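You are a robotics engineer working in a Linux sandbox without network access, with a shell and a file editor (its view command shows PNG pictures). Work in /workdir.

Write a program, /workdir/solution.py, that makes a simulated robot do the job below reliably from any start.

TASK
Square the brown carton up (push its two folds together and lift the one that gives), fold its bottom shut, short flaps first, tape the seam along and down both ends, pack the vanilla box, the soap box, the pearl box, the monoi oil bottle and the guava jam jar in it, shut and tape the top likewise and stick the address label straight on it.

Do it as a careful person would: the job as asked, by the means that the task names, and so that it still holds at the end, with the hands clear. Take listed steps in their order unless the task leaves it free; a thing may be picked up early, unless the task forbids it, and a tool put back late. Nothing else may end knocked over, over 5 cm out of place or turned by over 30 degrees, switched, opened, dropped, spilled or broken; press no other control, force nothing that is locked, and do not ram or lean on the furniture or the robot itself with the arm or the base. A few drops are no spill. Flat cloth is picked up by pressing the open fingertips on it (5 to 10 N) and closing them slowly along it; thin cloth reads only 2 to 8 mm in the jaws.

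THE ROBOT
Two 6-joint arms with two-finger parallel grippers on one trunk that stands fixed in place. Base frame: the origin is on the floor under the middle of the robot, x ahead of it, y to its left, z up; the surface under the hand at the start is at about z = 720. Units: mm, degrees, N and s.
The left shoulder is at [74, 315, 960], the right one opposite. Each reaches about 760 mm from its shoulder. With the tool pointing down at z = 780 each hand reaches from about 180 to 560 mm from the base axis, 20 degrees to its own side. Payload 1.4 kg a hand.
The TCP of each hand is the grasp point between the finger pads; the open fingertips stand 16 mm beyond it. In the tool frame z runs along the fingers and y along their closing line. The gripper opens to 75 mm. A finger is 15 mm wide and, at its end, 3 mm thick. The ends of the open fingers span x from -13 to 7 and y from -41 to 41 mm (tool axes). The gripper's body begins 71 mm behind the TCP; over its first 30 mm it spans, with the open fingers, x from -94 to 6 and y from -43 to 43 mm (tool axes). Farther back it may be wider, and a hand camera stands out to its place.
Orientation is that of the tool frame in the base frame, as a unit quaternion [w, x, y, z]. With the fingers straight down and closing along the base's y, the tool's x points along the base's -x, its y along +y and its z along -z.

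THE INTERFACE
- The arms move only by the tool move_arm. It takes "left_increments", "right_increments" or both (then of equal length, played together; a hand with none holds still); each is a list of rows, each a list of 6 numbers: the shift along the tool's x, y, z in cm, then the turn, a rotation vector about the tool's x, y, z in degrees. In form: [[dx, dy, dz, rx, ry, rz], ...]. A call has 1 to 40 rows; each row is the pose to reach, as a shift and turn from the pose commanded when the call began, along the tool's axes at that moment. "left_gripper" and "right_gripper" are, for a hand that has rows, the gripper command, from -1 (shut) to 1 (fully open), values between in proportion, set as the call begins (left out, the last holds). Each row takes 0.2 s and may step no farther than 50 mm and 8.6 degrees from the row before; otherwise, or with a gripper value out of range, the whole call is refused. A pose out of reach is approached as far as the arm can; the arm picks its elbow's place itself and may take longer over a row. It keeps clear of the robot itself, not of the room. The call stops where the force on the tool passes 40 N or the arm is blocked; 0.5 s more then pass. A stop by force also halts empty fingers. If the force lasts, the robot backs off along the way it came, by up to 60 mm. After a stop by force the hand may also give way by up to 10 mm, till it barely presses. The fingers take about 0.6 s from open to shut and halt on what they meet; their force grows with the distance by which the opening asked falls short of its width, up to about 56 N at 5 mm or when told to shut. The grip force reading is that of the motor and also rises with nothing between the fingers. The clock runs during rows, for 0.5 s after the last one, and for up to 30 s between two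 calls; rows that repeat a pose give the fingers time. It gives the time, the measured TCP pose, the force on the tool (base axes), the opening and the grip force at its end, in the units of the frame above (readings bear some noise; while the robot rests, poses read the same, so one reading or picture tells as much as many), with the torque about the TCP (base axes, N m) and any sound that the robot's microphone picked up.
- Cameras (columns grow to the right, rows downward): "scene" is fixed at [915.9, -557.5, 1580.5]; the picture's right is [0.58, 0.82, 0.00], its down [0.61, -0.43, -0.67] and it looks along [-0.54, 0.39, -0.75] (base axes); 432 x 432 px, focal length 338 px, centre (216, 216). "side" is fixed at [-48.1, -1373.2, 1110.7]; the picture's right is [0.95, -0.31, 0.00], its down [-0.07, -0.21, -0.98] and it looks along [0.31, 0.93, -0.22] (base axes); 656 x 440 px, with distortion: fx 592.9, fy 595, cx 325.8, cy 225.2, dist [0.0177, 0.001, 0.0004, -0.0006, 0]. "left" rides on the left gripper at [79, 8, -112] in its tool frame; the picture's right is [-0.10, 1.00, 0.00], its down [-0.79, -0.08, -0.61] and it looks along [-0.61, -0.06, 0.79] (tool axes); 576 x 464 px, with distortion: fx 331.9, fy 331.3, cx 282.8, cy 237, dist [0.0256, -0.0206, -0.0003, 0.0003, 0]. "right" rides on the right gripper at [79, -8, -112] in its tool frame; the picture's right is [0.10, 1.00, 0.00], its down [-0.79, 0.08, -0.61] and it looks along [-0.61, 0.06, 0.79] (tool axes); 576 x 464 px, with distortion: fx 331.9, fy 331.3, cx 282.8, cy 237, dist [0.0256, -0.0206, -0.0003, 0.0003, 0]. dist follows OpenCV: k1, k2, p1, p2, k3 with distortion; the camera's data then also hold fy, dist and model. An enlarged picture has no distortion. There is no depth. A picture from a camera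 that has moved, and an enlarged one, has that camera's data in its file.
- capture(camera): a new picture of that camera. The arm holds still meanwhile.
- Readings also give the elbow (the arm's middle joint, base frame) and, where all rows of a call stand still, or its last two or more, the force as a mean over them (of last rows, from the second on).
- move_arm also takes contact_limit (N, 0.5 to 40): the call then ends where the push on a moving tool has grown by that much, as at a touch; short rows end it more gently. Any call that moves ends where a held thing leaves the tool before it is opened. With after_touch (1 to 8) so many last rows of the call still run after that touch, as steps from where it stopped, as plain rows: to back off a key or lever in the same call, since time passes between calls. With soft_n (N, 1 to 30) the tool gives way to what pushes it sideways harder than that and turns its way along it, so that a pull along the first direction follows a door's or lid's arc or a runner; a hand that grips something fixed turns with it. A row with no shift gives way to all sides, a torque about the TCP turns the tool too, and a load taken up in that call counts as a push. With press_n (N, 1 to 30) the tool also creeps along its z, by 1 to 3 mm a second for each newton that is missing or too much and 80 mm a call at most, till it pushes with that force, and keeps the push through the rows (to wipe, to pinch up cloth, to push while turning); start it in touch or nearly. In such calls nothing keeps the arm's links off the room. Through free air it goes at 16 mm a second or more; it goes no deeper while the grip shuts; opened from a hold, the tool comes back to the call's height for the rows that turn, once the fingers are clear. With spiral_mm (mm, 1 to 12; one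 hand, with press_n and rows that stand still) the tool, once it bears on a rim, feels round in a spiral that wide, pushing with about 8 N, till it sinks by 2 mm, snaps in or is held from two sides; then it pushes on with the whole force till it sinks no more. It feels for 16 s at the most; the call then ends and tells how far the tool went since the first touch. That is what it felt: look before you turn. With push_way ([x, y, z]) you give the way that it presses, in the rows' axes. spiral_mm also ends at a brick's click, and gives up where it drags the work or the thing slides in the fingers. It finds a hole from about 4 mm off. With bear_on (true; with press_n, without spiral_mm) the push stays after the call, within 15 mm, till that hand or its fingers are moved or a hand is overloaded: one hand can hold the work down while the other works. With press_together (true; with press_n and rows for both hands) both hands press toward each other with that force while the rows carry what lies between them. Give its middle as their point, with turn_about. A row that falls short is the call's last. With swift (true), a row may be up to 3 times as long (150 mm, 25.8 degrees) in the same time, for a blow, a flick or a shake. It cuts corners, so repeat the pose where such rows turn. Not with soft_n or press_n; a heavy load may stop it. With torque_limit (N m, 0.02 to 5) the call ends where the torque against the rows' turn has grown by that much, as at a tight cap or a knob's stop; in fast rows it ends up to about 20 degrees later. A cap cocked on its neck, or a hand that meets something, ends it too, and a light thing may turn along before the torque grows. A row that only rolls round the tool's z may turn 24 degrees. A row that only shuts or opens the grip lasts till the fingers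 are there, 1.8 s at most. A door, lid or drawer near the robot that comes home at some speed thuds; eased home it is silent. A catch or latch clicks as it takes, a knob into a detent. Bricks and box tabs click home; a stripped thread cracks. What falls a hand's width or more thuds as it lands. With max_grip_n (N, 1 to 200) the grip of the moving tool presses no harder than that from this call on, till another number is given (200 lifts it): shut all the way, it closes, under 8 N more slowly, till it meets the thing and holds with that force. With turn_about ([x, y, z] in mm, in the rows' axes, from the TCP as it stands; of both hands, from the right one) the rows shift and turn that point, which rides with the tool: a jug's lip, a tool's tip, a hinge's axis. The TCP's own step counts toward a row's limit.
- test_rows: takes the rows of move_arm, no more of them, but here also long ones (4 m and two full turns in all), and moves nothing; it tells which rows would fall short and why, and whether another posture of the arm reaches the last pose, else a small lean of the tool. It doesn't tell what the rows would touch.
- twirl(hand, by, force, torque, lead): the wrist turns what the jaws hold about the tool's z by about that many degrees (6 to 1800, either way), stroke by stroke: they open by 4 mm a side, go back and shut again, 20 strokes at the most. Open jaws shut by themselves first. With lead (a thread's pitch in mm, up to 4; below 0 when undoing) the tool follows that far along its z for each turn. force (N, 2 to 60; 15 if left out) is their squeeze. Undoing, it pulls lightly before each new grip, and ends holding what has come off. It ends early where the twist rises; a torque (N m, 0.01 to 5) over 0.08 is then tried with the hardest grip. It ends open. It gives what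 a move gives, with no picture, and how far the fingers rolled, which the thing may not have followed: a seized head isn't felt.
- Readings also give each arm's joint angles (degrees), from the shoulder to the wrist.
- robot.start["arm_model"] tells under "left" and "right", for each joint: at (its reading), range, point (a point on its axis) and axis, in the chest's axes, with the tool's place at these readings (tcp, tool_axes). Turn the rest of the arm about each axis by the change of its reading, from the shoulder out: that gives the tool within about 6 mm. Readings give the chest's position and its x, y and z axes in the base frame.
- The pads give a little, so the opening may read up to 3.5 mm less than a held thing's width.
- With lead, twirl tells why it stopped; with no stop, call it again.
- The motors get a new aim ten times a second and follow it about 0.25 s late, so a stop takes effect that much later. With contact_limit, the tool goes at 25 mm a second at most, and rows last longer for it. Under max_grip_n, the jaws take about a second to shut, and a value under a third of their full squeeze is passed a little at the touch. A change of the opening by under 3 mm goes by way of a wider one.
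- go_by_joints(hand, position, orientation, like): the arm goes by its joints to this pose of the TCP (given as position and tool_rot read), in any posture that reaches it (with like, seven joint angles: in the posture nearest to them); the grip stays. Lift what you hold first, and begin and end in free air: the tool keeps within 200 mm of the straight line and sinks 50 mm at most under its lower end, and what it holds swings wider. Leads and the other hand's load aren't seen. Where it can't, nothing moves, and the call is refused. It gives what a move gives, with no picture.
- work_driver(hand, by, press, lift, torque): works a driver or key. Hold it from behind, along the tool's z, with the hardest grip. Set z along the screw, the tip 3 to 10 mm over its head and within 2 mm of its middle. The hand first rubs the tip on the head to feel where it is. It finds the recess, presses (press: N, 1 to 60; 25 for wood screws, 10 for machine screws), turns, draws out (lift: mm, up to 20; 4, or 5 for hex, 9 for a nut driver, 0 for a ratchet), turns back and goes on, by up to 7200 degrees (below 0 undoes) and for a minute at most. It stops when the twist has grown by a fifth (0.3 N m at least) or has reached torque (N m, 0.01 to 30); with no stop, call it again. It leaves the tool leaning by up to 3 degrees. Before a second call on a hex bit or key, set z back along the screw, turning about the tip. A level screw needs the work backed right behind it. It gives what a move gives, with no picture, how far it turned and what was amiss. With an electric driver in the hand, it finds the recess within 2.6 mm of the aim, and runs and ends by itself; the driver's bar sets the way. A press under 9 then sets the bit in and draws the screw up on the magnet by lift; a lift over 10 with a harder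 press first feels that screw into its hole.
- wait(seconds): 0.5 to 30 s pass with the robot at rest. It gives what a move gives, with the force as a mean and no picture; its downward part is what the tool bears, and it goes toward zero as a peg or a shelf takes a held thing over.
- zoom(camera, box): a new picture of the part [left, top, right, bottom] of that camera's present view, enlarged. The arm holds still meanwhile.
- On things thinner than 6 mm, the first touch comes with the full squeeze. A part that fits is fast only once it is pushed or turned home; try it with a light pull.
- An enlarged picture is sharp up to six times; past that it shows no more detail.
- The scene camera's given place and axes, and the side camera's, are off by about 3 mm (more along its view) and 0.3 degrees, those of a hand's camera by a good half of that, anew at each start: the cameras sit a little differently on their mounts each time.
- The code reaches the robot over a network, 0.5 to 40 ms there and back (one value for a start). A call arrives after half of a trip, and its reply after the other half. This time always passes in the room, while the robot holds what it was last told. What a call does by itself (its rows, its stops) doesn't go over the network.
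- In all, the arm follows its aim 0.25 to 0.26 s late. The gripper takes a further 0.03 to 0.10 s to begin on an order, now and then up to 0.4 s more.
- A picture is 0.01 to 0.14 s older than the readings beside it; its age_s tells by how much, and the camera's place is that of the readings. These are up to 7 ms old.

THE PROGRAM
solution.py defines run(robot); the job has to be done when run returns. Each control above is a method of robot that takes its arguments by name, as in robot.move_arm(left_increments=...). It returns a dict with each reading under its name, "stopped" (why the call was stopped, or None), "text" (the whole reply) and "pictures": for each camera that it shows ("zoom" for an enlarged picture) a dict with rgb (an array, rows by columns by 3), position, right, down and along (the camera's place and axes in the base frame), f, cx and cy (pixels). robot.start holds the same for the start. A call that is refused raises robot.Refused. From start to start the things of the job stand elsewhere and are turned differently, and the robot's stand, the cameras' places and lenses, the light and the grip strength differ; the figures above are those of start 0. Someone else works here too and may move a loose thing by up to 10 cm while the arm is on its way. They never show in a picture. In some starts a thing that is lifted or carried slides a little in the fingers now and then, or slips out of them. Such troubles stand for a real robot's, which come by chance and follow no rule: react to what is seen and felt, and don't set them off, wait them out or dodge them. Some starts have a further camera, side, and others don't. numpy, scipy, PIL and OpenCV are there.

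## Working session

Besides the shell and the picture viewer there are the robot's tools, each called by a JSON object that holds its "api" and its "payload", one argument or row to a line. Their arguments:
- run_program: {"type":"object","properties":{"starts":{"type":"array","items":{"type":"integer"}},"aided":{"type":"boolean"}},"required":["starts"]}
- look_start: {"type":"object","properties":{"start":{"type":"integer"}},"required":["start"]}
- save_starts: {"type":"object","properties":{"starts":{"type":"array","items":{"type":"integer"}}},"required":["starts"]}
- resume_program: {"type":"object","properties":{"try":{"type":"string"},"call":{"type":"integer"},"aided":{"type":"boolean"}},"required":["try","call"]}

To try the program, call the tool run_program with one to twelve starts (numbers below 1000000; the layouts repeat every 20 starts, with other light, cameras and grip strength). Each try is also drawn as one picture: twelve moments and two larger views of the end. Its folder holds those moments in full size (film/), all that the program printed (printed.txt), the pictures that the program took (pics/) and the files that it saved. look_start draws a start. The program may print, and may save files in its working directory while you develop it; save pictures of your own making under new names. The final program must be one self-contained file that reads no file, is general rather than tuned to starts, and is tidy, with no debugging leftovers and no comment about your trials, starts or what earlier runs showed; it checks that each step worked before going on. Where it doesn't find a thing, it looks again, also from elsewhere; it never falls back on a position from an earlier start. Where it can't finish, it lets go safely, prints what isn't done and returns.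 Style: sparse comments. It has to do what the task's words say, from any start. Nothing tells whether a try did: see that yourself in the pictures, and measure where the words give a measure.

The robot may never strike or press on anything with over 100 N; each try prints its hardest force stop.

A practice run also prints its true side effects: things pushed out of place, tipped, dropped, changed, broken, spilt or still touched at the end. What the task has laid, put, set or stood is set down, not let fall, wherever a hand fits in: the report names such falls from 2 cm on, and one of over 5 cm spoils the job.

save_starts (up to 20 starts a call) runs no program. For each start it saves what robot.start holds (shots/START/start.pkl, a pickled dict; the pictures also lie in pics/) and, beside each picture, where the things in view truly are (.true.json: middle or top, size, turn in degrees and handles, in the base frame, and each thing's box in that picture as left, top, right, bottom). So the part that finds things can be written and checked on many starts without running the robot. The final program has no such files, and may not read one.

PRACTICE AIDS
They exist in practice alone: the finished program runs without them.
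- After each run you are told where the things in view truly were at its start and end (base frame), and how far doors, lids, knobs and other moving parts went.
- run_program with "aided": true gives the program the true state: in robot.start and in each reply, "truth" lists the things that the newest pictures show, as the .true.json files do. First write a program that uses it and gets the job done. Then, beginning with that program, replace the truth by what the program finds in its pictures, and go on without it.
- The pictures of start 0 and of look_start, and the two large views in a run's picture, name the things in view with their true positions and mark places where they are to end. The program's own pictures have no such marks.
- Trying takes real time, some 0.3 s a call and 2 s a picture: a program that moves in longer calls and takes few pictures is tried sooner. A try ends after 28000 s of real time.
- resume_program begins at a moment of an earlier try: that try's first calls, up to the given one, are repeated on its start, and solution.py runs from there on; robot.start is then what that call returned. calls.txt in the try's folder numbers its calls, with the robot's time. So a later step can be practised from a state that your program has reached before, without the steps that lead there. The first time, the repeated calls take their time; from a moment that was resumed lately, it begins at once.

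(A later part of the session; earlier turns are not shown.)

```bash
cd /workdir; cat src/core.py src/body.py src/motion.py
```

```text
"""Squares, folds, tapes, packs, closes and labels a carton with two soft arms."""
import itertools
import re

import cv2
import numpy as np
from scipy.ndimage import gaussian_filter1d, map_coordinates
from scipy.spatial.transform import Rotation

X, Y, Z = np.eye(3)
TABLE = 720.0
SIGN = {"left": 1.0, "right": -1.0}
OTHER = {"left": "right", "right": "left"}


class Trouble(Exception):
    pass


class Slipped(Trouble):
    pass


# Geometry. A pose is (point, axes); most functions also take stacks of them.

def vec(*a):
    return np.array(a, float)


def unit(v):
    return v / (np.linalg.norm(v, axis=-1, keepdims=True) + 1e-12)


def wrap(degrees, period=360):
    return (degrees + period / 2) % period - period / 2


def heading(v):
    return np.degrees(np.arctan2(v[1], v[0]))


def spin(k, degrees):
    a = np.radians(degrees)
    i, j = (k + 1) % 3, (k + 2) % 3
    R = np.zeros(np.shape(a) + (3, 3))
    R[..., k, k] = 1
    R[..., i, i] = R[..., j, j] = np.cos(a)
    R[..., j, i] = np.sin(a)
    R[..., i, j] = -R[..., j, i]
    return R


def rx(degrees):
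    return spin(0, degrees)


def ry(degrees):
    return spin(1, degrees)


def rz(degrees):
    return spin(2, degrees)


def rotvec(R):
    return np.degrees(Rotation.from_matrix(R).as_rotvec())


def from_rotvec(v):
    return Rotation.from_rotvec(np.radians(v)).as_matrix()


def down(yaw=0.0, pitch=0.0):
    """Fingers down, then pitched forward and turned about the vertical."""
    return rz(yaw) @ ry(180 - pitch)


def leaning(way, lean):
    """The turn that swings fingers which point down toward the heading way."""
    return rz(way) @ ry(-lean) @ rz(-way)


TIP = vec(-3, 0, 16)


def tip(p, R, at=TIP):
    """The pose that puts this point of the tool at p."""
    return p - R @ at, R


def touching(p, R, normal):
    """The pose in which the shut fingertips touch, at p, a face with this normal."""
    return tip(p, R, TIP - vec(10, 3, 0) * np.tanh(6 * normal @ R))


def shifted(pose, by):
    return pose[0] + by, pose[1]


def backed(pose, by):
    return pose[0] - by * pose[1][:, 2], pose[1]


def relative(pose, other):
    """The other pose, in the axes of the first."""
    return pose[1].T @ (other[0] - pose[0]), pose[1].T @ other[1]


def carrying(hold, p, R, at=0 * X):
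    """The pose of the tool that gives a held thing the axes R and puts its point at on p."""
    return tip(p, R @ hold[1].T, hold[0] + hold[1] @ at)


def between(a, b, u):
    return a[0] + (b[0] - a[0]) * u, from_rotvec(rotvec(b[1] @ a[1].T) * u) @ a[1]


def apart(a, b):
    return np.linalg.norm(a[0] - b[0]), np.linalg.norm(rotvec(b[1] @ a[1].T))


def stack(poses):
    return np.array([p for p, _ in poses]), np.array([R for _, R in poses])


def pose_of(reply, side):
    w, x, y, z = reply[side + "_tool_rot"]
    return np.array(reply[side + "_position"], float), Rotation.from_quat([x, y, z, w]).as_matrix()


# The arms

LIMITS = np.array([[-148, 173], [-88, 118], [2, 175], [-88, 88], [2, 178], [-118, 118]], float)
WRIST = vec(44, 0, 166.3)
MOUNT = np.array([[0, 0, 1], [0, 1, 0], [-1, 0, 0]], float)


def base(side):
    return vec(60, 300 * SIGN[side], 960)


def joints(side, p, R):
    """Joint angles for a TCP pose, and how much farther the arm could stretch."""
    s = SIGN[side]
    w = p - R @ WRIST - base(side)
    yaw = np.degrees(np.arctan2(w[..., 1], w[..., 0]))
    Ra = rz(-yaw) @ R
    swing = np.degrees(np.arcsin(np.clip(Ra[..., 1, 2], -1, 1)))
    pitch = wrap(np.degrees(np.arctan2(-Ra[..., 2, 2], Ra[..., 0, 2])) - 90) + 90
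    Rw = rz(-swing) @ ry(-pitch) @ Ra
    roll = np.degrees(np.arctan2(Rw[..., 2, 1], Rw[..., 1, 1]))
    r = np.hypot(w[..., 0], w[..., 1]) - 20 - 74 * np.cos(np.radians(pitch))
    h = w[..., 2] + 74 * np.sin(np.radians(pitch))
    a, b, d = 264.0, np.hypot(245, 60), np.hypot(r, h)
    spare = a + b - 1 - d
    d = np.clip(d, 20, a + b - 1e-6)
    shoulder = np.degrees(np.arctan2(r, h) - np.arccos(np.clip((a * a + d * d - b * b) / (2 * a * d), -1, 1)))
    elbow = 180 - np.degrees(np.arccos(np.clip((a * a + b * b - d * d) / (2 * a * b), -1, 1)) - np.arctan2(60, 245))
    q = np.stack([-s * yaw, shoulder, elbow, pitch - shoulder - elbow + 90, 90 + s * swing, -s * roll], -1)
    return q, spare


def forward(side, q):
    """TCP pose at these joint angles, and the points along the arm."""
    s = SIGN[side]
    R = rz(-s * q[..., 0])
    points = [base(side) + R @ vec(20, 0, 0)]
    for angle, link in ((q[..., 1], vec(0, 0, 264)), (q[..., 2] - 90, vec(245, 0, 60)), (q[..., 3], vec(74, 0, 0))):
        R = R @ ry(angle)
        points.append(points[-1] + R @ link)
    R = R @ rz(s * (q[..., 4] - 90)) @ rx(-s * q[..., 5]) @ MOUNT
    return points[-1] + R @ WRIST, R, points


def jacobian(side, q):
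    """Columns: shift (mm) and turn (degrees) of the TCP for one degree of each joint."""
    s = SIGN[side]
    p, R, pts = forward(side, q)
    bend = rz(-s * q[0]) @ Y
    axes = np.array([-s * Z, bend, bend, bend, s * np.cross(unit(pts[3] - pts[2]), bend), -s * R[:, 2]])
    origins = np.array([base(side), pts[0], pts[1], pts[2], pts[3], pts[3]])
    return np.hstack([np.cross(axes, p - origins) * np.pi / 180, axes]).T


# Shapes for keeping clear: balls (x, y, z, radius) for the robot, blocks (centre, axes, half size) for the rest

def beads(a, b, r, r2=None):
    r2 = r if r2 is None else r2
    n = int(np.linalg.norm(np.subtract(b, a)) / (0.55 * (r + r2))) + 2
    return np.linspace(np.r_[a, r], np.r_[b, r2], n)


PALM = np.vstack([beads((x, -29, -85), (x, 29, -85), 15) for x in (-80, -55, -30, -8)]
                 + [beads((-44, 0, -115), (-44, 0, -170), 31), beads((10, 0, -92), (70, 0, -115), 9), [[85, 0, -122, 21]]])
FINGER = np.vstack([beads((3, 2, 12), (-3, 14, -58), 4, 13), beads((-10, 2, 12), (-50, 8, -35), 4, 9),
                    beads((-50, 8, -35), (-85, 14, -58), 9, 13), beads((-15, 6, -15), (-40, 14, -58), 7, 13)])


def hand_balls(width):
    finger = FINGER + [0, width / 2, 0, 0]
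    return np.vstack([PALM, finger, finger * [1, -1, 1, 1]])


def placed(balls, p, R):
    centres = np.einsum("...ij,nj->...ni", R, balls[:, :3]) + p[..., None, :]
    return np.concatenate([centres, np.broadcast_to(balls[:, 3:], centres.shape[:-1] + (1,))], -1)


def link_balls(side, q):
    _, _, (shoulder, elbow, wrist, swivel) = forward(side, q)
    bend = rz(-SIGN[side] * q[..., 0]) @ Y
    knee = elbow + rz(-SIGN[side] * q[..., 0]) @ ry(q[..., 1] + q[..., 2] - 90) @ Z * 60
    motor = swivel + 62 * np.cross(unit(swivel - wrist), bend)
    rods = []
    for a, b, r, n in ((shoulder, elbow, 48, 6), (knee, wrist, 44, 7), (wrist, motor, 38, 4), (swivel, motor, 36, 2)):
        centres = a[..., None, :] + np.linspace(0, 1, n)[:, None] * (b - a)[..., None, :]
        rods.append(np.concatenate([centres, np.full(centres.shape[:-1] + (1,), r)], -1))
    return np.concatenate(rods, -2)


def gap(a, b):
    """The least gap between two sets of balls, for each pose of a stack."""
    p, q = a[..., :3], b[..., :3]
    square = (p * p).sum(-1)[..., :, None] + (q * q).sum(-1)[..., None, :] - 2 * p @ np.swapaxes(q, -1, -2)
    return (np.sqrt(np.maximum(square, 0)) - a[..., :, None, 3] - b[..., None, :, 3]).min((-1, -2))


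def block_gap(balls, blocks):
    """The least gap between balls and blocks, for each pose of a stack."""
    centre, R, half = (np.array(part) for part in zip(*blocks))
    points = balls[..., :3].reshape(-1, 3)
    x, y, z = (abs(points @ R[:, :, k].T - (centre * R[:, :, k]).sum(1)) - half[:, k] for k in range(3))
    d = np.sqrt(sum(np.maximum(v, 0) ** 2 for v in (x, y, z))) + np.minimum(np.maximum(np.maximum(x, y), z), 0)
    return (d.min(1).reshape(balls.shape[:-1]) - balls[..., 3]).min(-1)


CORNERS = np.array(list(itertools.product((-1, 1), repeat=3)), float)


def corners(block):
    centre, R, half = block
    return centre + (CORNERS * half) @ R.T


def block_balls(block, r):
    """Balls that fill a block."""
    centre, R, half = block
    r = min(r, half.min())
    grid = np.array(list(itertools.product(*(np.linspace(r - h, h - r, int(1.4 * (h - r) / r + 1.9)) for h in half))))
    return np.column_stack([centre + grid @ R.T, np.full(len(grid), r * 1.15)])


# Moving

FRICTION = vec(0.18, 0.55, 0.58, 0.55, 0.55, 0.3)
STIFFNESS = vec(80, 80, 80, 10, 10, 10) * np.pi / 180
BACKLASH = 0.08
NOTHING = np.zeros((0, 4))


def each(value, side):
    return value[side] if isinstance(value, dict) else value


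def true_pose(side, q, lag, cal):
    """cal: six joint offsets, the shift and tilt of the arm's base, and the shift and turn of the camera on its mount."""
    p, R, _ = forward(side, q + cal[:6] - BACKLASH * lag)
    tilt = rx(cal[9]) @ ry(cal[10])
    return (p - base(side)) @ tilt.T + base(side) + cal[6:9], tilt @ R


class Arm:
    """One arm: its calibration, what it was last told and where it truly is."""

    def __init__(self, side, reply):
        self.side = side
        self.cal = np.zeros(17)
        self.lag = np.zeros(6)
        self.bias = np.zeros(6)
        self.load = self.push = self.hold = None
        self.held, self.gripped, self.unsure = NOTHING, 0.0, False
        self.read(reply)
        self.told = pose_of(reply, side)
        self.aim = self.pose

    def read(self, reply):
        self.q = joints(self.side, *pose_of(reply, self.side))[0]
        self.angles = list(reply[self.side + "_joint angles"])
        self.width = reply[self.side + "_gripper_width"]
        self.force = np.array(reply[self.side + "_wrist_force"])

    @property
    def pose(self):
        return true_pose(self.side, self.q, self.lag, self.cal)

    def joints(self, p, R):
        tilt = rx(self.cal[9]) @ ry(self.cal[10])
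        q, spare = joints(self.side, (p - base(self.side) - self.cal[6:9]) @ tilt + base(self.side), tilt.T @ R)
        return q - self.cal[:6], spare

    def motor(self, p, R):
        return self.joints(p, R)[0]

    def margin(self, p, R):
        """The least distance from a limit, in degrees; negative out of reach."""
        q, spare = self.joints(p, R)
        return np.minimum(spare / 2, np.minimum(q - LIMITS[:, 0], LIMITS[:, 1] - q).min(-1))

    def balls(self, pose=None, width=None, held=NOTHING):
        p, R = pose or self.pose
        hand = np.vstack([hand_balls(self.width if width is None else width), self.held, held])
        return np.concatenate([link_balls(self.side, joints(self.side, p, R)[0]), placed(hand, p, R)], -2)

    def give(self, q, R, *loads):
        """How far the soft joints must be led to bear a load or to push; each is (force, point of the tool)."""
        J, lead = jacobian(self.side, q), np.zeros(6)
        for force, point in filter(None, loads):
            lead += (J[:3].T @ force * 180 / np.pi + J[3:].T @ np.cross(R @ point, force)) / 1000 / STIFFNESS
        return lead

    def order(self, p, R):
        q = self.motor(p, R)
        self.lag = np.clip(self.lag + (q - self.motor(*self.aim)) / 0.2, -1, 1)
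        self.aim = (p, R)
        q = q + (FRICTION + BACKLASH) * self.lag + self.bias + self.give(q, R, self.load, self.push)
        return forward(self.side, np.clip(q, LIMITS[:, 0] + 0.3, LIMITS[:, 1] - 0.3))[:2]


class Mover:
    """Moves the arms to true poses and keeps them clear of what is known to stand about."""

    def __init__(self, robot):
        self.robot = robot
        self.arm = {side: Arm(side, robot.start) for side in SIGN}
        self.left, self.right = self.arm["left"], self.arm["right"]
        self.blocks = {"robot": [(vec(25, 0, 830), np.eye(3), vec(131, 426, 34)), (vec(0, 0, 1200), np.eye(3), vec(40, 40, 400))]}
        self.heard = []
        self.dice = np.random.default_rng(0)

    def take(self, reply):
        for arm in self.arm.values():
            arm.read(reply)
        self.heard += re.findall(r"heard: *(.*)", reply["text"])
        return reply

    def wait(self, seconds):
        self.take(self.robot.wait(seconds=seconds))

    def send(self, orders, grip, options):
        """Plays commanded poses; False if the robot stopped short of their end."""
        poses = {side: [self.arm[side].told] + list(path) for side, path in orders.items()}
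        fine = {side: [] for side in poses}
        for k in range(len(next(iter(orders.values())))):
            n = int(np.ceil(max(max(d / 48, a / 8.3, 1) for d, a in (apart(p[k], p[k + 1]) for p in poses.values()))))
            for side, p in poses.items():
                fine[side] += [between(p[k], p[k + 1], (i + 1) / n) for i in range(n)]
        for first in range(0, len(next(iter(fine.values()))), 40):
            args = dict(options)
            for side, path in fine.items():
                arm = self.arm[side]
                p0, R0 = arm.told
                args[side + "_increments"] = [np.r_[R0.T @ (p - p0) / 10, rotvec(R0.T @ R)].tolist() for p, R in path[first:first + 40]]
                arm.told = path[first:first + 40][-1]
                if side in grip:
                    args[side + "_gripper"] = float(np.clip(grip[side] / 37.5 - 1, -1, 1))
            reply = self.take(self.robot.move_arm(**args))
            short = {side: float(mm) for side, mm in re.findall(r"(left|right) hand out of reach.*?short by ([\d.]+) mm", reply["text"])}
            lost = [side for side in SIGN if reply["stopped"] or short.get(side, 0) > 10]
            for side in short:
                self.arm[side].unsure = True
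            for arm in (self.arm[side] for side in lost):
                arm.told = pose_of(reply, arm.side)
                if arm.side not in fine and arm.push:
                    self.send({arm.side: [arm.order(*arm.aim)]}, {}, {})
                elif "held thing left" not in (reply["stopped"] or ""):
                    arm.aim, arm.bias = arm.pose, np.zeros(6)
            for arm in (self.arm[side] for side in fine):
                if len(arm.held) and arm.width < arm.gripped - 6:
                    arm.aim = arm.pose
                    raise Slipped("a thing has slipped out of the %s hand" % arm.side)
            if "held thing left" in (reply["stopped"] or ""):
                row = re.search(r"in row (\d+)", reply["text"])
                done = first + (int(row.group(1)) - 1 if row else 0)
                return self.send({side: path[min(done, len(path) - 1):] for side, path in fine.items()}, grip, options)
            if lost:
                return False
        return True

    def resume_track(self, arm):
        """After a row that fell short, only a move by the joints tells what the arm is commanded to."""
        pose = forward(arm.side, arm.q)[:2]
        x, y, z, w = Rotation.from_matrix(pose[1]).as_quat()
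        try:
            self.take(self.robot.go_by_joints(hand=arm.side, position=pose[0].tolist(), orientation=[w, x, y, z], like=arm.angles))
            arm.told, arm.aim, arm.unsure = pose, arm.pose, False
        except self.robot.Refused:
            pass

    def move(self, left=None, right=None, speed=150, turn=35, grip=None, hold=0, **options):
        """Takes the tools through their waypoints, in step with each other."""
        paths = {side: [self.arm[side].aim] + (path if isinstance(path, list) else [path])
                 for side, path in (("left", left), ("right", right)) if path is not None}
        longest = max(map(len, paths.values()))
        paths = {side: path + path[-1:] * (longest - len(path)) for side, path in paths.items()}
        times = np.cumsum([0] + [max(max(d / speed, a / turn, 1e-4) for d, a in (apart(p[k], p[k + 1]) for p in paths.values()))
                                 for k in range(longest - 1)])
        orders = {side: [] for side in paths}
        for t in np.linspace(0, times[-1], int(np.ceil(times[-1] / 0.2)) + 1)[1:]:
            k = min(np.searchsorted(times, t - 1e-9), longest - 1) - 1
            for side, path in paths.items():
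                orders[side].append(self.arm[side].order(*between(path[k], path[k + 1], (t - times[k]) / (times[k + 1] - times[k]))))
        return self.send({side: rows + rows[-1:] * hold for side, rows in orders.items()}, grip or {}, options)

    def go(self, side, path, width=None, **options):
        return self.move(**{side: path}, grip=None if width is None else {side: width}, **options)

    def grip(self, side, width, force=200):
        self.send({side: [self.arm[side].told] * 4}, {side: width}, {"max_grip_n": force})
        self.arm[side].gripped = self.arm[side].width
        return self.arm[side].width

    def settle(self, *sides, tol=1.5):
        """Takes out what is left between the aim and the pose reached; for free air only."""
        for _ in range(2):
            todo = {}
            for side in sides:
                arm = self.arm[side]
                d, a = apart(arm.pose, arm.aim)
                if d > tol or a > tol / 2:
                    miss = arm.motor(*arm.aim) + BACKLASH * arm.lag - arm.q
                    arm.bias = np.clip(arm.bias + miss, -6, 6)
                    arm.lag = np.where(abs(miss) > 0.1, np.sign(miss), arm.lag)
                    todo[side] = arm.aim
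            if todo:
                self.move(**todo)

    def relax(self, *sides):
        for side in sides or SIGN:
            self.arm[side].push = None

    def clearance(self, balls, skip=(), also=()):
        """An arm's gap to the table and to the things about, for each pose; the upper arm is left out."""
        balls = balls[..., 6:, :]
        body = balls[..., :13 + len(PALM), :] if "table" in skip else balls
        return np.minimum((body[..., 2] - body[..., 3]).min(-1) - TABLE, self.distance(balls, skip, also))

    def distance(self, balls, skip=(), also=()):
        return block_gap(balls, [block for name, blocks in self.blocks.items() if name not in skip for block in blocks] + list(also))

    def room(self, paths, width=0, skip=("carton", "table"), alone=False, also=(), held=NOTHING):
        """How well the poses suit, in mm: the least of reach, clearance and the gap between the arms."""
        poses = {side: stack(path) for side, path in paths.items()}
        least = min(2.5 * self.arm[side].margin(*pose).min() for side, pose in poses.items())
        if least < -10:
            return least - 30
        balls = {side: self.arm[side].balls(pose, each(width, side), held if side == list(paths)[-1] else NOTHING) for side, pose in poses.items()}
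        for some in balls.values():
            least = min(least, self.clearance(some, skip, also).min())
        if not alone:
            pair = [balls[side] if side in balls else self.arm[side].balls() for side in SIGN]
            least = min(least, gap(*pair).min() - 30)
        return least

    def room_to_push(self, side, pose, push):
        """The robot refuses a command that comes near its body, and the command for a push lies well beyond the pose."""
        arm = self.arm[side]
        q = arm.motor(*pose)
        commands = forward(side, q + np.linspace(0, 1, 5)[:, None] * arm.give(q, pose[1], push))[:2]
        return block_gap(arm.balls(commands, 0)[:, 6:], self.blocks["robot"]).min() - 3

    def choose(self, score, *ranges, enough=12, cost=None):
        """The best of all combinations, and its room: room counts up to enough, less the cost.

        A score may yield several rooms, the quick ones first; the least counts. Options early in their ranges cost less.
        """
        cost = cost or (lambda *option: 0.4 * sum(list(values).index(value) for values, value in zip(ranges, option)))
        best, chosen = -np.inf, None
        for option in sorted(itertools.product(*ranges), key=lambda option: cost(*option)):
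            price, room = cost(*option), np.inf
            if enough - price <= best:
                break
            rooms = score(*option)
            for part in [rooms] if np.isscalar(rooms) else rooms:
                room = min(room, part)
                if room - price <= best:
                    break
            else:
                best, chosen = min(room, enough) - price, (option, room)
        return chosen

    def way(self, side, goal, width, skip):
        """Poses of a free way to the goal, straight in the joints between up to two turning points."""
        arm, other = self.arm[side], self.arm[OTHER[side]].balls()
        a, b = joints(side, *arm.aim)[0], joints(side, *goal)[0]

        def sample(vias, n=7):
            nodes = np.vstack([a, vias, b])
            return np.vstack([np.linspace(nodes[k], nodes[k + 1], n + 1)[1:] for k in range(3)])

        def cost(vias):
            q = np.vstack([a, sample(vias)])
            p, R, _ = forward(side, q)
            balls = arm.balls((p, R), width)
            free = np.minimum(self.clearance(balls, skip), gap(balls[:, ::2], other[::2]) - 35)
            steps = np.linalg.norm(np.diff(p, axis=0), axis=1) + 1.5 * np.linalg.norm(np.diff(q, axis=0), axis=1)
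            run = np.r_[0, np.cumsum(steps)]
            need = np.minimum(32, np.minimum(free[0] + 0.15 * run, free[-1] + 0.15 * (run[-1] - run)))
            short = np.maximum(need - free, 0).max() + np.maximum(3 - arm.margin(p, R)[1:-1], 0).max()
            return 40 * short + run[-1] + 3 * max(steps.max() - 90, 0), short

        def raised(pose, up):
            lean = leaning(heading(pose[0] - base(side)), up / 8)
            return joints(side, pose[0] + up * Z, lean @ pose[1])[0]

        best = np.array([a + (b - a) / 3, b + (a - b) / 3])
        value, short = cost(best)
        if short > 1:
            tries = [np.array([raised(arm.aim, u), raised(goal, v)]) for u in (10, 70, 140, 220) for v in (10, 70, 140, 220)]
            for k in range(240):
                if k >= len(tries) and short < 1 and k > 40:
                    break
                vias = tries[k] if k < len(tries) else best + self.dice.normal(size=(2, 6)) * self.dice.choice([4, 10, 22])
                vias = np.clip(vias, LIMITS[:, 0] + 6, LIMITS[:, 1] - 12)
                found = cost(vias)
                if found[0] < value:
                    best, (value, short) = vias, found
        return list(zip(*forward(side, sample(best))[:2]))[:-1] + [goal]

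    def travel(self, side, goal, width=None, skip=(), speed=230, turn=45):
        arm = self.arm[side]
        arm.push, arm.bias = None, np.zeros(6)
        for _ in range(3):
            if arm.unsure:
                self.resume_track(arm)
            path = self.way(side, goal, max(arm.width, width or 0), skip)
            if self.go(side, path, width, speed=speed, turn=turn):
                return
            self.go(side, shifted(arm.aim, vec(-15, 25 * SIGN[side], 25)))
        raise Trouble("the %s arm found no free way" % side)

    def arrive(self, goals, width=None):
        """Brings one hand or both to their goals, with the other arm out of the way."""
        def clear(side):
            return gap(self.arm[side].balls(goals[side], each(width, side)), self.arm[OTHER[side]].balls())

        order = sorted(goals, key=clear, reverse=True)
        if clear(order[0]) < 90 and not self.arm[OTHER[order[0]]].push:
            self.home(OTHER[order[0]])
        for side in order:
            self.travel(side, goals[side], each(width, side))

    def home(self, *sides):
        for side in sorted(sides or SIGN, key=lambda s: -self.arm[s].aim[0][1] * SIGN[s]):
            goal = vec(235, 480 * SIGN[side], 1010), down(-25 * SIGN[side], 10)
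            if apart(self.arm[side].aim, goal)[0] > 20:
                self.travel(side, goal)
```

```bash
cd /workdir; cat src/see.py src/carton.py src/eyes.py
```

```text
# Seeing

def band(x, low, high, soft):
    return np.clip(np.minimum(x - low, high - x) / soft + 0.5, 0, 1)


COLOURS = {  # hue, saturation, value
    "table": ((95, 195), (0.11, 0.7), (0.1, 0.85)),
    "card": ((19, 49), (0.25, 0.8), (0.1, 0.93)),
    "tape": ((12, 36), (0.58, 2), (0.15, 2)),
    "blue": ((203, 238), (0.42, 2), (0.16, 2)),
    "pink": ((290, 372), (0.1, 0.65), (0.3, 2)),
    "yellow": ((38, 68), (0.35, 2), (0.3, 2)),
    "gold": ((26, 66), (0.3, 2), (0.15, 2)),
    "warm": ((340, 430), (0.4, 2), (0.08, 2)),
    "red": ((345, 378), (0.55, 2), (0.14, 2)),
    "white": ((-99, 999), (-1, 0.24), (0.6, 2)),
    "dark": ((-99, 999), (-1, 2), (-1, 0.2)),
}


class View:
    """A picture without distortion, with its camera's place and a mask of what the robot hides."""

    def __init__(self, picture, name):
        self.name = name
        self.rgb = np.ascontiguousarray(picture["rgb"][..., :3])
        self.f = vec(picture["f"], picture.get("fy", picture["f"]))
        self.c = vec(picture["cx"], picture["cy"]) - 0.5
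        if picture.get("dist") is not None:
            K = np.array([[self.f[0], 0, self.c[0]], [0, self.f[1], self.c[1]], [0, 0, 1]])
            self.rgb = cv2.undistort(self.rgb, K, np.array(picture["dist"], float))
        self.p = np.array(picture["position"], float)
        self.R = Rotation.from_matrix(np.column_stack([picture[k] for k in ("right", "down", "along")])).as_matrix()
        self.size = vec(*self.rgb.shape[1::-1])
        self.clear = np.zeros(self.rgb.shape[:2], np.uint8)
        self.clear[4:-4, 4:-4] = 1
        self.maps = {}

    def project(self, points, pose=None):
        p, R = pose or (self.p, self.R)
        d = (points - p) @ R
        return d[..., :2] / np.maximum(d[..., 2:], 1) * self.f + self.c

    def ray(self, uv):
        return unit(np.concatenate([(uv - self.c) / self.f, np.ones_like(uv[..., :1])], -1) @ self.R.T)

    def on_level(self, uv, z):
        ray = self.ray(np.asarray(uv, float))
        return self.p + ray * (z - self.p[2]) / np.minimum(ray[..., 2:], -0.02)

    def scale(self, point):
        """Pixels to the millimetre."""
        return self.f[0] / max((point - self.p) @ self.R[:, 2], 1)

    def outline(self, points):
        return cv2.convexHull(np.int32(np.clip(self.project(points), -3000, 3000)))

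    def hide(self, points, rim=0):
        if ((points - self.p) @ self.R[:, 2]).max() > 5:
            cv2.fillConvexPoly(self.clear, self.outline(points), 0)
            if rim:
                cv2.polylines(self.clear, [self.outline(points)], True, 0, 2 * rim)

    def hide_balls(self, balls):
        depth = (balls[:, :3] - self.p) @ self.R[:, 2]
        for uv, r, d in zip(self.project(balls[:, :3]), balls[:, 3] + 9, depth):
            if d > r and abs(uv).max() < 3000:
                cv2.circle(self.clear, (int(uv[0]), int(uv[1])), int(1.1 * self.f[0] * r / d), 0, -1)

    def colour(self, name):
        return colour(cv2.GaussianBlur(self.rgb, (0, 0), 0.8), name)

    def soft(self, name, blur):
        """A blurred map of a colour, and beside it the mask."""
        if (name, blur) not in self.maps:
            self.maps[name, blur] = np.dstack([cv2.GaussianBlur(self.colour(name), (0, 0), blur), np.float32(self.clear)])
        return self.maps[name, blur]

    def at(self, image, points):
        uv = np.rint(self.project(points)).astype(int)
        return image[np.clip(uv[..., 1], 0, len(image) - 1), np.clip(uv[..., 0], 0, image.shape[1] - 1)]


def colour(rgb, name):
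    if name == "other":
        return 1 - colour(rgb, "table")
    h, s, v = np.moveaxis(cv2.cvtColor(np.float32(rgb) / 255, cv2.COLOR_RGB2HSV), -1, 0)
    hue, saturation, value = COLOURS[name]
    h = np.where(h + 360 < hue[1] + 10, h + 360, h) if 360 < hue[1] < 500 else h
    return band(h, *hue, 8) * band(s, *saturation, 0.08) * band(v, *value, 0.06)


def climb(score, centre, span, step, rounds=4):
    """The best place on a grid, then on finer grids about it. score takes rows of parameters."""
    centre, step = np.array(centre, float), np.array(step, float)
    counts = np.ceil(np.divide(span, step))
    for _ in range(rounds):
        grid = centre + np.array(list(itertools.product(*(np.arange(-n, n + 1) for n in counts)))) * step
        values = np.concatenate([score(grid[k:k + 2000]) for k in range(0, len(grid), 2000)])
        centre = grid[values > values.max() - 0.002].mean(0) if counts.max() <= 2 else grid[values.argmax()]
        counts, step = np.minimum(counts, 2), step / 2
    return centre, values.max()


def stood(points, places):
    """Points of a thing, for rows of x, y and turn."""
    return np.einsum("nij,mj->nmi", rz(places[:, 2]), points) + (places * [1, 1, 0])[:, None]


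def cast(blocks, origin, rays):
    """Distance along each ray to the first block, and the normal there."""
    centre, R, half = (np.array(part) for part in zip(*blocks))
    o = np.einsum("bi,bij->bj", origin - centre, R)
    d = np.einsum("ni,bij->nbj", rays, R) + 1e-9
    near, far = (-np.sign(d) * half - o) / d, (np.sign(d) * half - o) / d
    t = np.where((near.max(-1) < far.min(-1)) & (near.max(-1) > 0), near.max(-1), 1e5)
    rows, first = np.arange(len(rays)), t.argmin(1)
    face = near[rows, first].argmax(-1)
    return t[rows, first], R[first, :, face] * -np.sign(d[rows, first, face])[:, None]


class Edges:
    """Points on the edges of some blocks that a view shows, and where the picture has them."""

    def __init__(self, view, blocks, only=None, spacing=11):
        self.view = view
        index, local, along, outward = [], [], [], []
        for n, (centre, R, half) in enumerate(blocks):
            eye = (view.p - centre) @ R
            for k, si, sj in itertools.product(range(3), (-1, 1), (-1, 1)) if only is None or n in only else ():
                i, j = (k + 1) % 3, (k + 2) % 3
                if half[k] > 10 and (si * eye[i] > half[i]) != (sj * eye[j] > half[j]):
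                    points = np.zeros((int(2 * half[k] / spacing), 3))
                    points[:, i], points[:, j], points[:, k] = si * half[i], sj * half[j], np.linspace(6 - half[k], half[k] - 6, len(points))
                    local.append(points)
                    index += [n] * len(points)
                    along += [R[:, k]] * len(points)
                    outward += [si * R[:, i] + sj * R[:, j]] * len(points)
        self.index, self.local, along = np.array(index), np.vstack(local), np.array(along)
        points = self.points(blocks)
        distance = np.linalg.norm(points - view.p, axis=1)
        out = unit(np.cross(along, points - view.p))
        out *= np.sign((out * outward).sum(1))[:, None]
        rays = [unit(points + k * out - view.p) for k in (-5, 0.4, 5)]
        (t0, n0), (t1, _), (t2, n2) = (cast(blocks, view.p, r) for r in rays)
        outer = (t2 > 1e4) & (t1 > 1e4)
        crease = (t0 < 1e4) & (t2 < 1e4) & (((n0 * n2).sum(1) < 0.8) | (abs(((rays[2] * t2[:, None] - rays[0] * t0[:, None]) * n0).sum(1)) > 7))
        uv = view.project(points)
        tangent = view.project(points + along) - uv
        normal = unit(np.column_stack([-tangent[:, 1], tangent[:, 0]]))
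        normal *= np.sign(((view.project(points + out) - uv) * normal).sum(1))[:, None]
        keep = (t1 > distance - 4) & (outer | crease) & (view.at(view.clear, points) > 0) & ((points - view.p) @ view.R[:, 2] > 40)
        self.index, self.local, self.uv, self.normal, self.outer = (a[keep] for a in (self.index, self.local, uv, normal, outer))
        self.step = np.linalg.norm(tangent[keep], axis=1)

    def points(self, blocks):
        centre, R = stack([block[:2] for block in blocks])
        return centre[self.index] + np.einsum("nij,nj->ni", R[self.index], self.local)

    def match(self, reach):
        """Looks along each normal for the step from cardboard to something else, or between two faces."""
        self.weight = self.found = self.offset = np.zeros(len(self.uv))
        if not len(self.uv):
            return self
        s = np.arange(-int(reach) - 5, int(reach) + 6, dtype=float)
        line = self.uv[:, None] + s[:, None] * self.normal[:, None]
        beside = (self.normal[:, ::-1] * [1, -1] * self.step[:, None])[:, None]
        rgb = np.mean([cv2.remap(self.view.rgb, np.float32(line + k * beside), None, cv2.INTER_LINEAR) for k in (-4, -2, 0, 2, 4)], 0)
        clear = cv2.remap(self.view.clear, np.float32(line), None, cv2.INTER_NEAREST)
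        slope = np.linalg.norm(gaussian_filter1d(rgb, 0.9, axis=1, order=1), axis=2)[:, 4:-4]
        contrast = slope / (gaussian_filter1d(rgb.max(2), 2, axis=1)[:, 4:-4] + 25)
        card = colour(rgb, "card")
        inside, outside = (card[:, :-8] + card[:, 2:-6]) / 2, (card[:, 8:] + card[:, 6:-2]) / 2
        kind = np.where(self.outer[:, None], inside * (1 - 0.85 * outside), 0.5 * np.maximum(inside, outside) * (reach < 8))
        peak = (slope >= np.roll(slope, 1, 1)) & (slope > np.roll(slope, -1, 1))
        strength = (contrast ** 2 / (contrast ** 2 + 0.04 ** 2) * kind * peak * clear[:, :-8] * clear[:, 8:])[:, 1:-1]
        rows, k = np.arange(len(strength)), (strength * np.exp(-(s[5:-5] / reach) ** 2)).argmax(1)
        a, b, c = (slope[rows, k + i] for i in range(3))
        self.offset = s[k + 5] + np.clip(0.5 * (a - c) / (a - 2 * b + c - 1e-9), -0.5, 0.5)
        self.weight = strength[rows, k]
        self.found = (self.uv * self.normal).sum(1) + self.offset
        return self

    def miss(self, blocks, pose=None):
        return (self.view.project(self.points(blocks), pose) * self.normal).sum(1) - self.found

    def hits(self, within):
        return (self.weight > 0.15) & (abs(self.offset) < within)


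def solve(miss, weight, x, origin, spread, soft, rounds=3):
    """Robust least squares with a prior; gives the parameters and their information matrix."""
    x = np.array(x, float)
    for _ in range(rounds):
        r = miss(x)
        J = np.column_stack([(miss(x + 0.02 * e) - r) / 0.02 for e in np.eye(len(x))])
        w = weight / (soft ** 2 + r ** 2)
        H = J.T @ (w[:, None] * J)
        x -= np.linalg.solve(H + np.diag(spread ** -2.0), J.T @ (w * r) + (x - origin) / spread ** 2)
    return x, H


def nudged(pose, by):
    return pose[0] + by[:3], from_rotvec(by[3:]) @ pose[1]


def difference(a, b):
    return np.r_[a[0] - b[0], rotvec(a[1] @ b[1].T)]


# The carton

LENGTH, WIDTH, HEIGHT, FLAP, CARD = 240.0, 170.0, 111.0, 85.5, 3.5
HALF_A, HALF_B, LID = 121.7, 87.0, 57.5
LYING = np.array([[0, 0, 1], [1, 0, 0], [0, 1, 0]], float)


class Carton:
    """Its place (x, y, turn), the way it stands, the angle of its walls and those of its flaps.

    Lying, the place is that of the wall on the table. Standing, the turn is that of the seam. The walls are
    numbered right, far, left, near; flaps[0] are at the upper (or far) end, flaps[1] at the other.
    """

    def __init__(self, place, stance="lying", walls=2.0):
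        self.place, self.stance, self.walls = np.array(place, float), stance, walls
        self.flaps = np.zeros((2, 4))

    @property
    def yaw(self):
        return self.place[2]

    @property
    def centre(self):
        return vec(*self.place[:2], TABLE + {"lying": WIDTH / 2 + CARD, "legs": HEIGHT / 2 + FLAP, "upright": LID}[self.stance])

    def at(self, a=0.0, b=0.0, c=0.0):
        return self.centre + rz(self.yaw) @ vec(a, b, c)

    def floor(self, a, b, height):
        return self.at(a, b, TABLE + height - self.centre[2])

    def top(self, a, b, height):
        return self.at(a, b, LID + height)

    def outward(self, k):
        return rz(self.yaw + 90 * (k - 1)) @ X

    def on_flap(self, k, angle, reach, along=0.0):
        """A point in an upper flap folded by this angle, so far from its crease, and its outer normal."""
        out, t = self.outward(k), np.radians(angle)
        half, high = (HALF_A, HEIGHT / 2 - CARD) if k % 2 else (HALF_B, HEIGHT / 2)
        point = self.centre + half * out + high * Z + reach * (np.cos(t) * Z - np.sin(t) * out) + along * np.cross(Z, out)
        return point, np.cos(t) * out + np.sin(t) * Z

    def facing(self, yaw):
        """The same standing carton, with its seam reckoned the way nearer to yaw."""
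        half_turns = round((yaw - self.yaw) / 180)
        return self.moved(self.place + 180 * half_turns * Z, flaps=np.roll(self.flaps, 2 * half_turns, 1))

    def moved(self, place=None, **changes):
        twin = Carton(self.place if place is None else place, self.stance, self.walls)
        twin.flaps = self.flaps.copy()
        twin.__dict__.update(changes)
        return twin

    def blocks(self):
        """The four walls, then the flaps of each end."""
        slant = rz(180 - self.walls) @ X * WIDTH
        ring = vec(-LENGTH / 2, -WIDTH / 2, 0) + np.array([0 * X, LENGTH * X, LENGTH * X + slant, slant])
        walls, flaps = [], ([], [])
        for k in range(4):
            edge = ring[(k + 1) % 4] - ring[k]
            R = rz(heading(edge))
            middle, half, high = ring[k] + edge / 2 - R[:, 1] * CARD / 2, np.linalg.norm(edge) / 2, HEIGHT / 2 - CARD * (k % 2)
            walls.append((middle, R, vec(half, CARD / 2, high)))
            for end, up in enumerate((1, -1)):
                Rf = R @ rx(-up * self.flaps[end, k])
                flaps[end].append((middle + up * (high * Z + Rf[:, 2] * FLAP / 2), Rf, vec(half - CARD, CARD / 2, FLAP / 2)))
        R = rz(self.yaw) @ (LYING if self.stance == "lying" else np.eye(3))
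        return [(self.centre + R @ c, R @ Rb, half) for c, Rb, half in walls + flaps[0] + flaps[1]]

    def bulk(self, body=False):
        """One block round all of it, or round all but its upper flaps."""
        blocks = self.blocks()
        points = np.vstack([corners(block) for block in (blocks[:4] + blocks[8:] if body else blocks)]) @ rz(self.yaw)
        return rz(self.yaw) @ (points.min(0) + points.max(0)) / 2, rz(self.yaw), np.ptp(points, axis=0) / 2


def rough_carton(views, carton, span):
    """The place at which the carton's panels best cover what has its colour, and its outline lies on the rim of that."""
    home = carton.moved((0, 0, 0))
    grid = np.array(list(itertools.product((-1, -0.35, 0.35, 1), (0,), (-1, 1))))
    points = np.vstack([c + (grid * (half - 5)) @ R.T for c, R, half in home.blocks()])
    hull = corners(home.bulk(carton.stance != "lying"))
    maps = [cv2.GaussianBlur((1.4 * v.colour("card") - 0.4 - 0.6 * v.colour("table")) * v.clear, (0, 0), 1.5) for v in views]
    reach = max(2, round(9 * views[0].scale(carton.centre)))

    def score(places):
        moved = stood(points, places)
        away = ((places - carton.place) / np.multiply(span, 2)) ** 2
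        rim = contrast(views[0], "card", stood(hull, places), reach)[0]
        return np.mean([v.at(m, moved).mean(1) for v, m in zip(views, maps)], 0) + 1.5 * rim - 0.1 * away.sum(1)

    return carton.moved(climb(score, carton.place, span, (12, 12, 6), 3)[0])


def support(views, carton, only=None, within=3.0):
    """How many edge points of these panels the pictures bear out, less those that they don't."""
    blocks, total = carton.blocks(), 0
    for view in views:
        pixels = np.clip(within * view.scale(carton.centre), 1.5, 7)
        edges = Edges(view, blocks, only, 16).match(pixels + 0.9)
        total += ((edges.weight * np.exp(-(edges.offset / pixels) ** 2) - np.where(edges.outer, 0.4, 0.15)) * np.where(edges.outer, 1, 1.6)).sum()
    return total


def scan_angles(views, carton):
    """Tries all angles of the walls of a lying carton, or of each upper flap of a standing one."""
    if carton.stance == "lying":
        return max((carton.moved(walls=angle) for angle in np.arange(2.0, 120, 4)), key=lambda c: support(views, c, within=6))
    for k in (0, 2, 1, 3):
        tries = [carton.moved() for _ in range(22 + 5 * (k % 2))]
        for n, twin in enumerate(tries):
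            twin.flaps[0, k] = 5 * n - 15
        carton = max([carton] + tries, key=lambda c: support(views, c, range(4, 8), 5) + (c is carton))
    return carton


def fit_carton(views, carton, loose, reaches=(16, 9, 5, 3)):
    """Fits its place and its angles to the edges; loose is how far the walls, the upper and the lower flaps may be off.

    Also gives the share of its outline that was found, and how uncertain its place is.
    """
    x = origin = np.r_[carton.place, carton.walls, carton.flaps.ravel()]
    spread = np.r_[20, 20, 8, loose[0], np.repeat(loose[1:], 4)]
    only = range(8) if carton.stance == "upright" else None

    def shape(x):
        return carton.moved(x[:3], walls=x[3], flaps=x[4:].reshape(2, 4))

    for reach in reaches:
        blocks = shape(x).blocks()
        edges = [Edges(v, blocks, only).match(max(2.5, reach * v.scale(carton.centre))) for v in views]
        unit_mm = [1 / max(v.scale(carton.centre), 0.6) for v in views]

        def miss(x):
            blocks = shape(x).blocks()
            return np.concatenate([e.miss(blocks) * mm for e, mm in zip(edges, unit_mm)])

        x, H = solve(miss, np.concatenate([e.weight for e in edges]), x, origin, spread, max(reach / 3, 1.2), 2)
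    blocks = shape(x).blocks()
    edges = [Edges(v, blocks, only).match(5) for v in views]
    hits = np.concatenate([e.hits(max(2, 3.5 * e.view.scale(carton.centre)))[e.outer] for e in edges])
    doubt = np.sqrt(np.diag(np.linalg.inv(H + np.diag(spread ** -2.0)))[:3]) * [1, 1, 2]
    return shape(x), hits.sum() / max(len(hits), 1), doubt.max()


# Cameras and calibration

HAND_SHAPES = (np.array([(7, 0, 16), (-13, 0, 16), (7, 3, 16), (-13, 3, 16), (7, 10, -20), (7, 0, -62), (7, 28, -62), (-60, 0, -35),
                         (-60, 14, -35), (-100, 0, -55), (-100, 28, -62)], float), corners((vec(-44, 0, -80), np.eye(3), vec(54, 46, 20))))
CAL_SPREAD = vec(0.5, 0.5, 0.5, 2.2, 0.9, 1.4, 12, 12, 12, 0.5, 0.7, 1.7, 1.7, 1.7, 0.2, 0.2, 0.2)


def camera_pose(side, q, lag, mount, cal):
    p, R = true_pose(side, q, lag, cal)
    return p + R @ (mount[0] + cal[11:14]), R @ from_rotvec(cal[14:]) @ mount[1]


class Looker(Mover):
    def __init__(self, robot):
        super().__init__(robot)
        self.scene = View(robot.start["pictures"]["scene"], "scene")
        self.scene_error = np.zeros(6)
        self.mount = {}
        for side in SIGN:
            view, (p, R) = View(robot.start["pictures"][side], side), pose_of(robot.start, side)
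            self.mount[side] = R.T @ (view.p - p), R.T @ view.R

    def masked(self, view):
        for side, arm in self.arm.items():
            if side == view.name:
                p, R = arm.pose
                for shape in (HAND_SHAPES[0] + arm.width / 2 * Y, (HAND_SHAPES[0] + arm.width / 2 * Y) * [1, -1, 1], HAND_SHAPES[1]):
                    view.hide(p + shape @ R.T, 9)
                view.hide_balls(placed(arm.held, p, R))
            else:
                view.hide_balls(arm.balls())
        return view

    def zoom(self, point, radius):
        """An enlarged picture of the scene camera, about that point."""
        whole = self.scene
        half = np.clip(radius * whole.scale(point), whole.size[1] / 12, whole.size[1] / 2) * whole.size / whole.size[1]
        middle = np.clip(whole.project(point), half, whole.size - half)
        box = [int(round(v)) for v in (*(middle - half), *(middle + half))]
        view = View(self.robot.zoom(camera="scene", box=box)["pictures"]["zoom"], "scene")
        view.p, view.R = nudged((view.p, view.R), self.scene_error)
        return self.masked(view)

    def shoot(self, side):
        arm = self.arm[side]
        view = View(self.robot.capture(camera=side)["pictures"][side], side)
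        view.state = arm.q, arm.lag, self.mount[side]
        view.p, view.R = camera_pose(side, *view.state, arm.cal)
        return self.masked(view)

    def facing(self, side, point, R, distance):
        """The pose with these axes from which the hand's camera has the point just above the fingers."""
        offset, axes = self.mount[side]
        return point - R @ (offset + distance * unit(axes @ vec(0, -0.3, 1))), R

    def lookout(self, side, point, distance, turn=0, pitch=5):
        way = heading(point - base(side)) + turn

        def pose(extra, lean, far):
            return self.facing(side, point, down(way + extra, pitch + lean), distance + far)

        def score(*option):
            return self.room({side: [pose(*option)]}, 75, (), True)

        return pose(*self.choose(score, (0, -20, 20, -40, 40, -65, 65), (0, -12, 12, 25, -25), (0, -40, 50, 100, 160), enough=45,
                                 cost=lambda extra, lean, far: 0.1 * abs(extra) + 0.2 * abs(lean) + 0.05 * abs(far))[0])

    def look(self, side, point, distance=300, turn=0, pitch=5):
        self.arrive({side: self.lookout(side, point, distance, turn, pitch)}, 75)
        return self.shoot(side)


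def locate_camera(view, carton):
    """Puts the camera where the carton's edges say; gives the information on its pose, or None."""
    blocks, pose, x = carton.blocks(), (view.p, view.R), np.zeros(6)
    hand = view.name in SIGN
    for reach in (60, 40, 24, 14, 8, 4, 3, 3) if hand else (12, 6, 4, 3, 3):
        edges = Edges(view, blocks, spacing=8).match(reach)
        if len(edges.uv) < 40:
            return None
        x, H = solve(lambda x: edges.miss(blocks, nudged(pose, x)), edges.weight, x, np.zeros(6),
                     vec(9, 9, 9, 3, 3, 3) / (1 if hand else 3), max(reach / 3, 1.0))
        view.p, view.R = nudged(pose, x)
    return H if edges.hits(1.5)[edges.outer].mean() > 0.5 else None


def calibrate(sightings, carton):
    """Fits both arms, the scene camera and the carton's place to where each picture of it was truly taken from."""
    noise = np.diag(vec(0.9, 0.9, 0.9, 0.17, 0.17, 0.17) ** 2)
    whiten = [np.linalg.cholesky(np.linalg.inv(np.linalg.inv(H + 1e-6 * np.eye(6)) + noise * (view.name in SIGN))).T
              for view, _, H in sightings]
    spread = np.r_[CAL_SPREAD, CAL_SPREAD, 3.5, 3.5, 3.5, 0.3, 0.3, 0.3, 30, 30, 5]
    rest = {side: joints(side, vec(350, 270 * s, 800), down())[0] for side, s in SIGN.items()}

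    def miss(x):
        cal, turn, out = {"left": x[:17], "right": x[17:34]}, rz(x[42]), []
        for (view, given, _), W in zip(sightings, whiten):
            model = camera_pose(view.name, *view.state, cal[view.name]) if view.name in SIGN else nudged(given, x[34:40])
            seen = carton.centre + vec(*x[40:42], 0) + turn @ (view.p - carton.centre), turn @ view.R
            out.append(W @ difference(model, seen))
        return np.concatenate(out + [(true_pose(side, q, 0, cal[side])[0] - forward(side, q)[0]) / 2 for side, q in rest.items()])

    x = np.zeros(43)
    for soft in (30, 8, 3):
        x, _ = solve(miss, np.full(len(miss(x)), soft ** 2), x, np.zeros(43), spread, soft, 2)
    return {"left": x[:17], "right": x[17:34]}, x[34:40], carton.moved(carton.place + x[40:])
```

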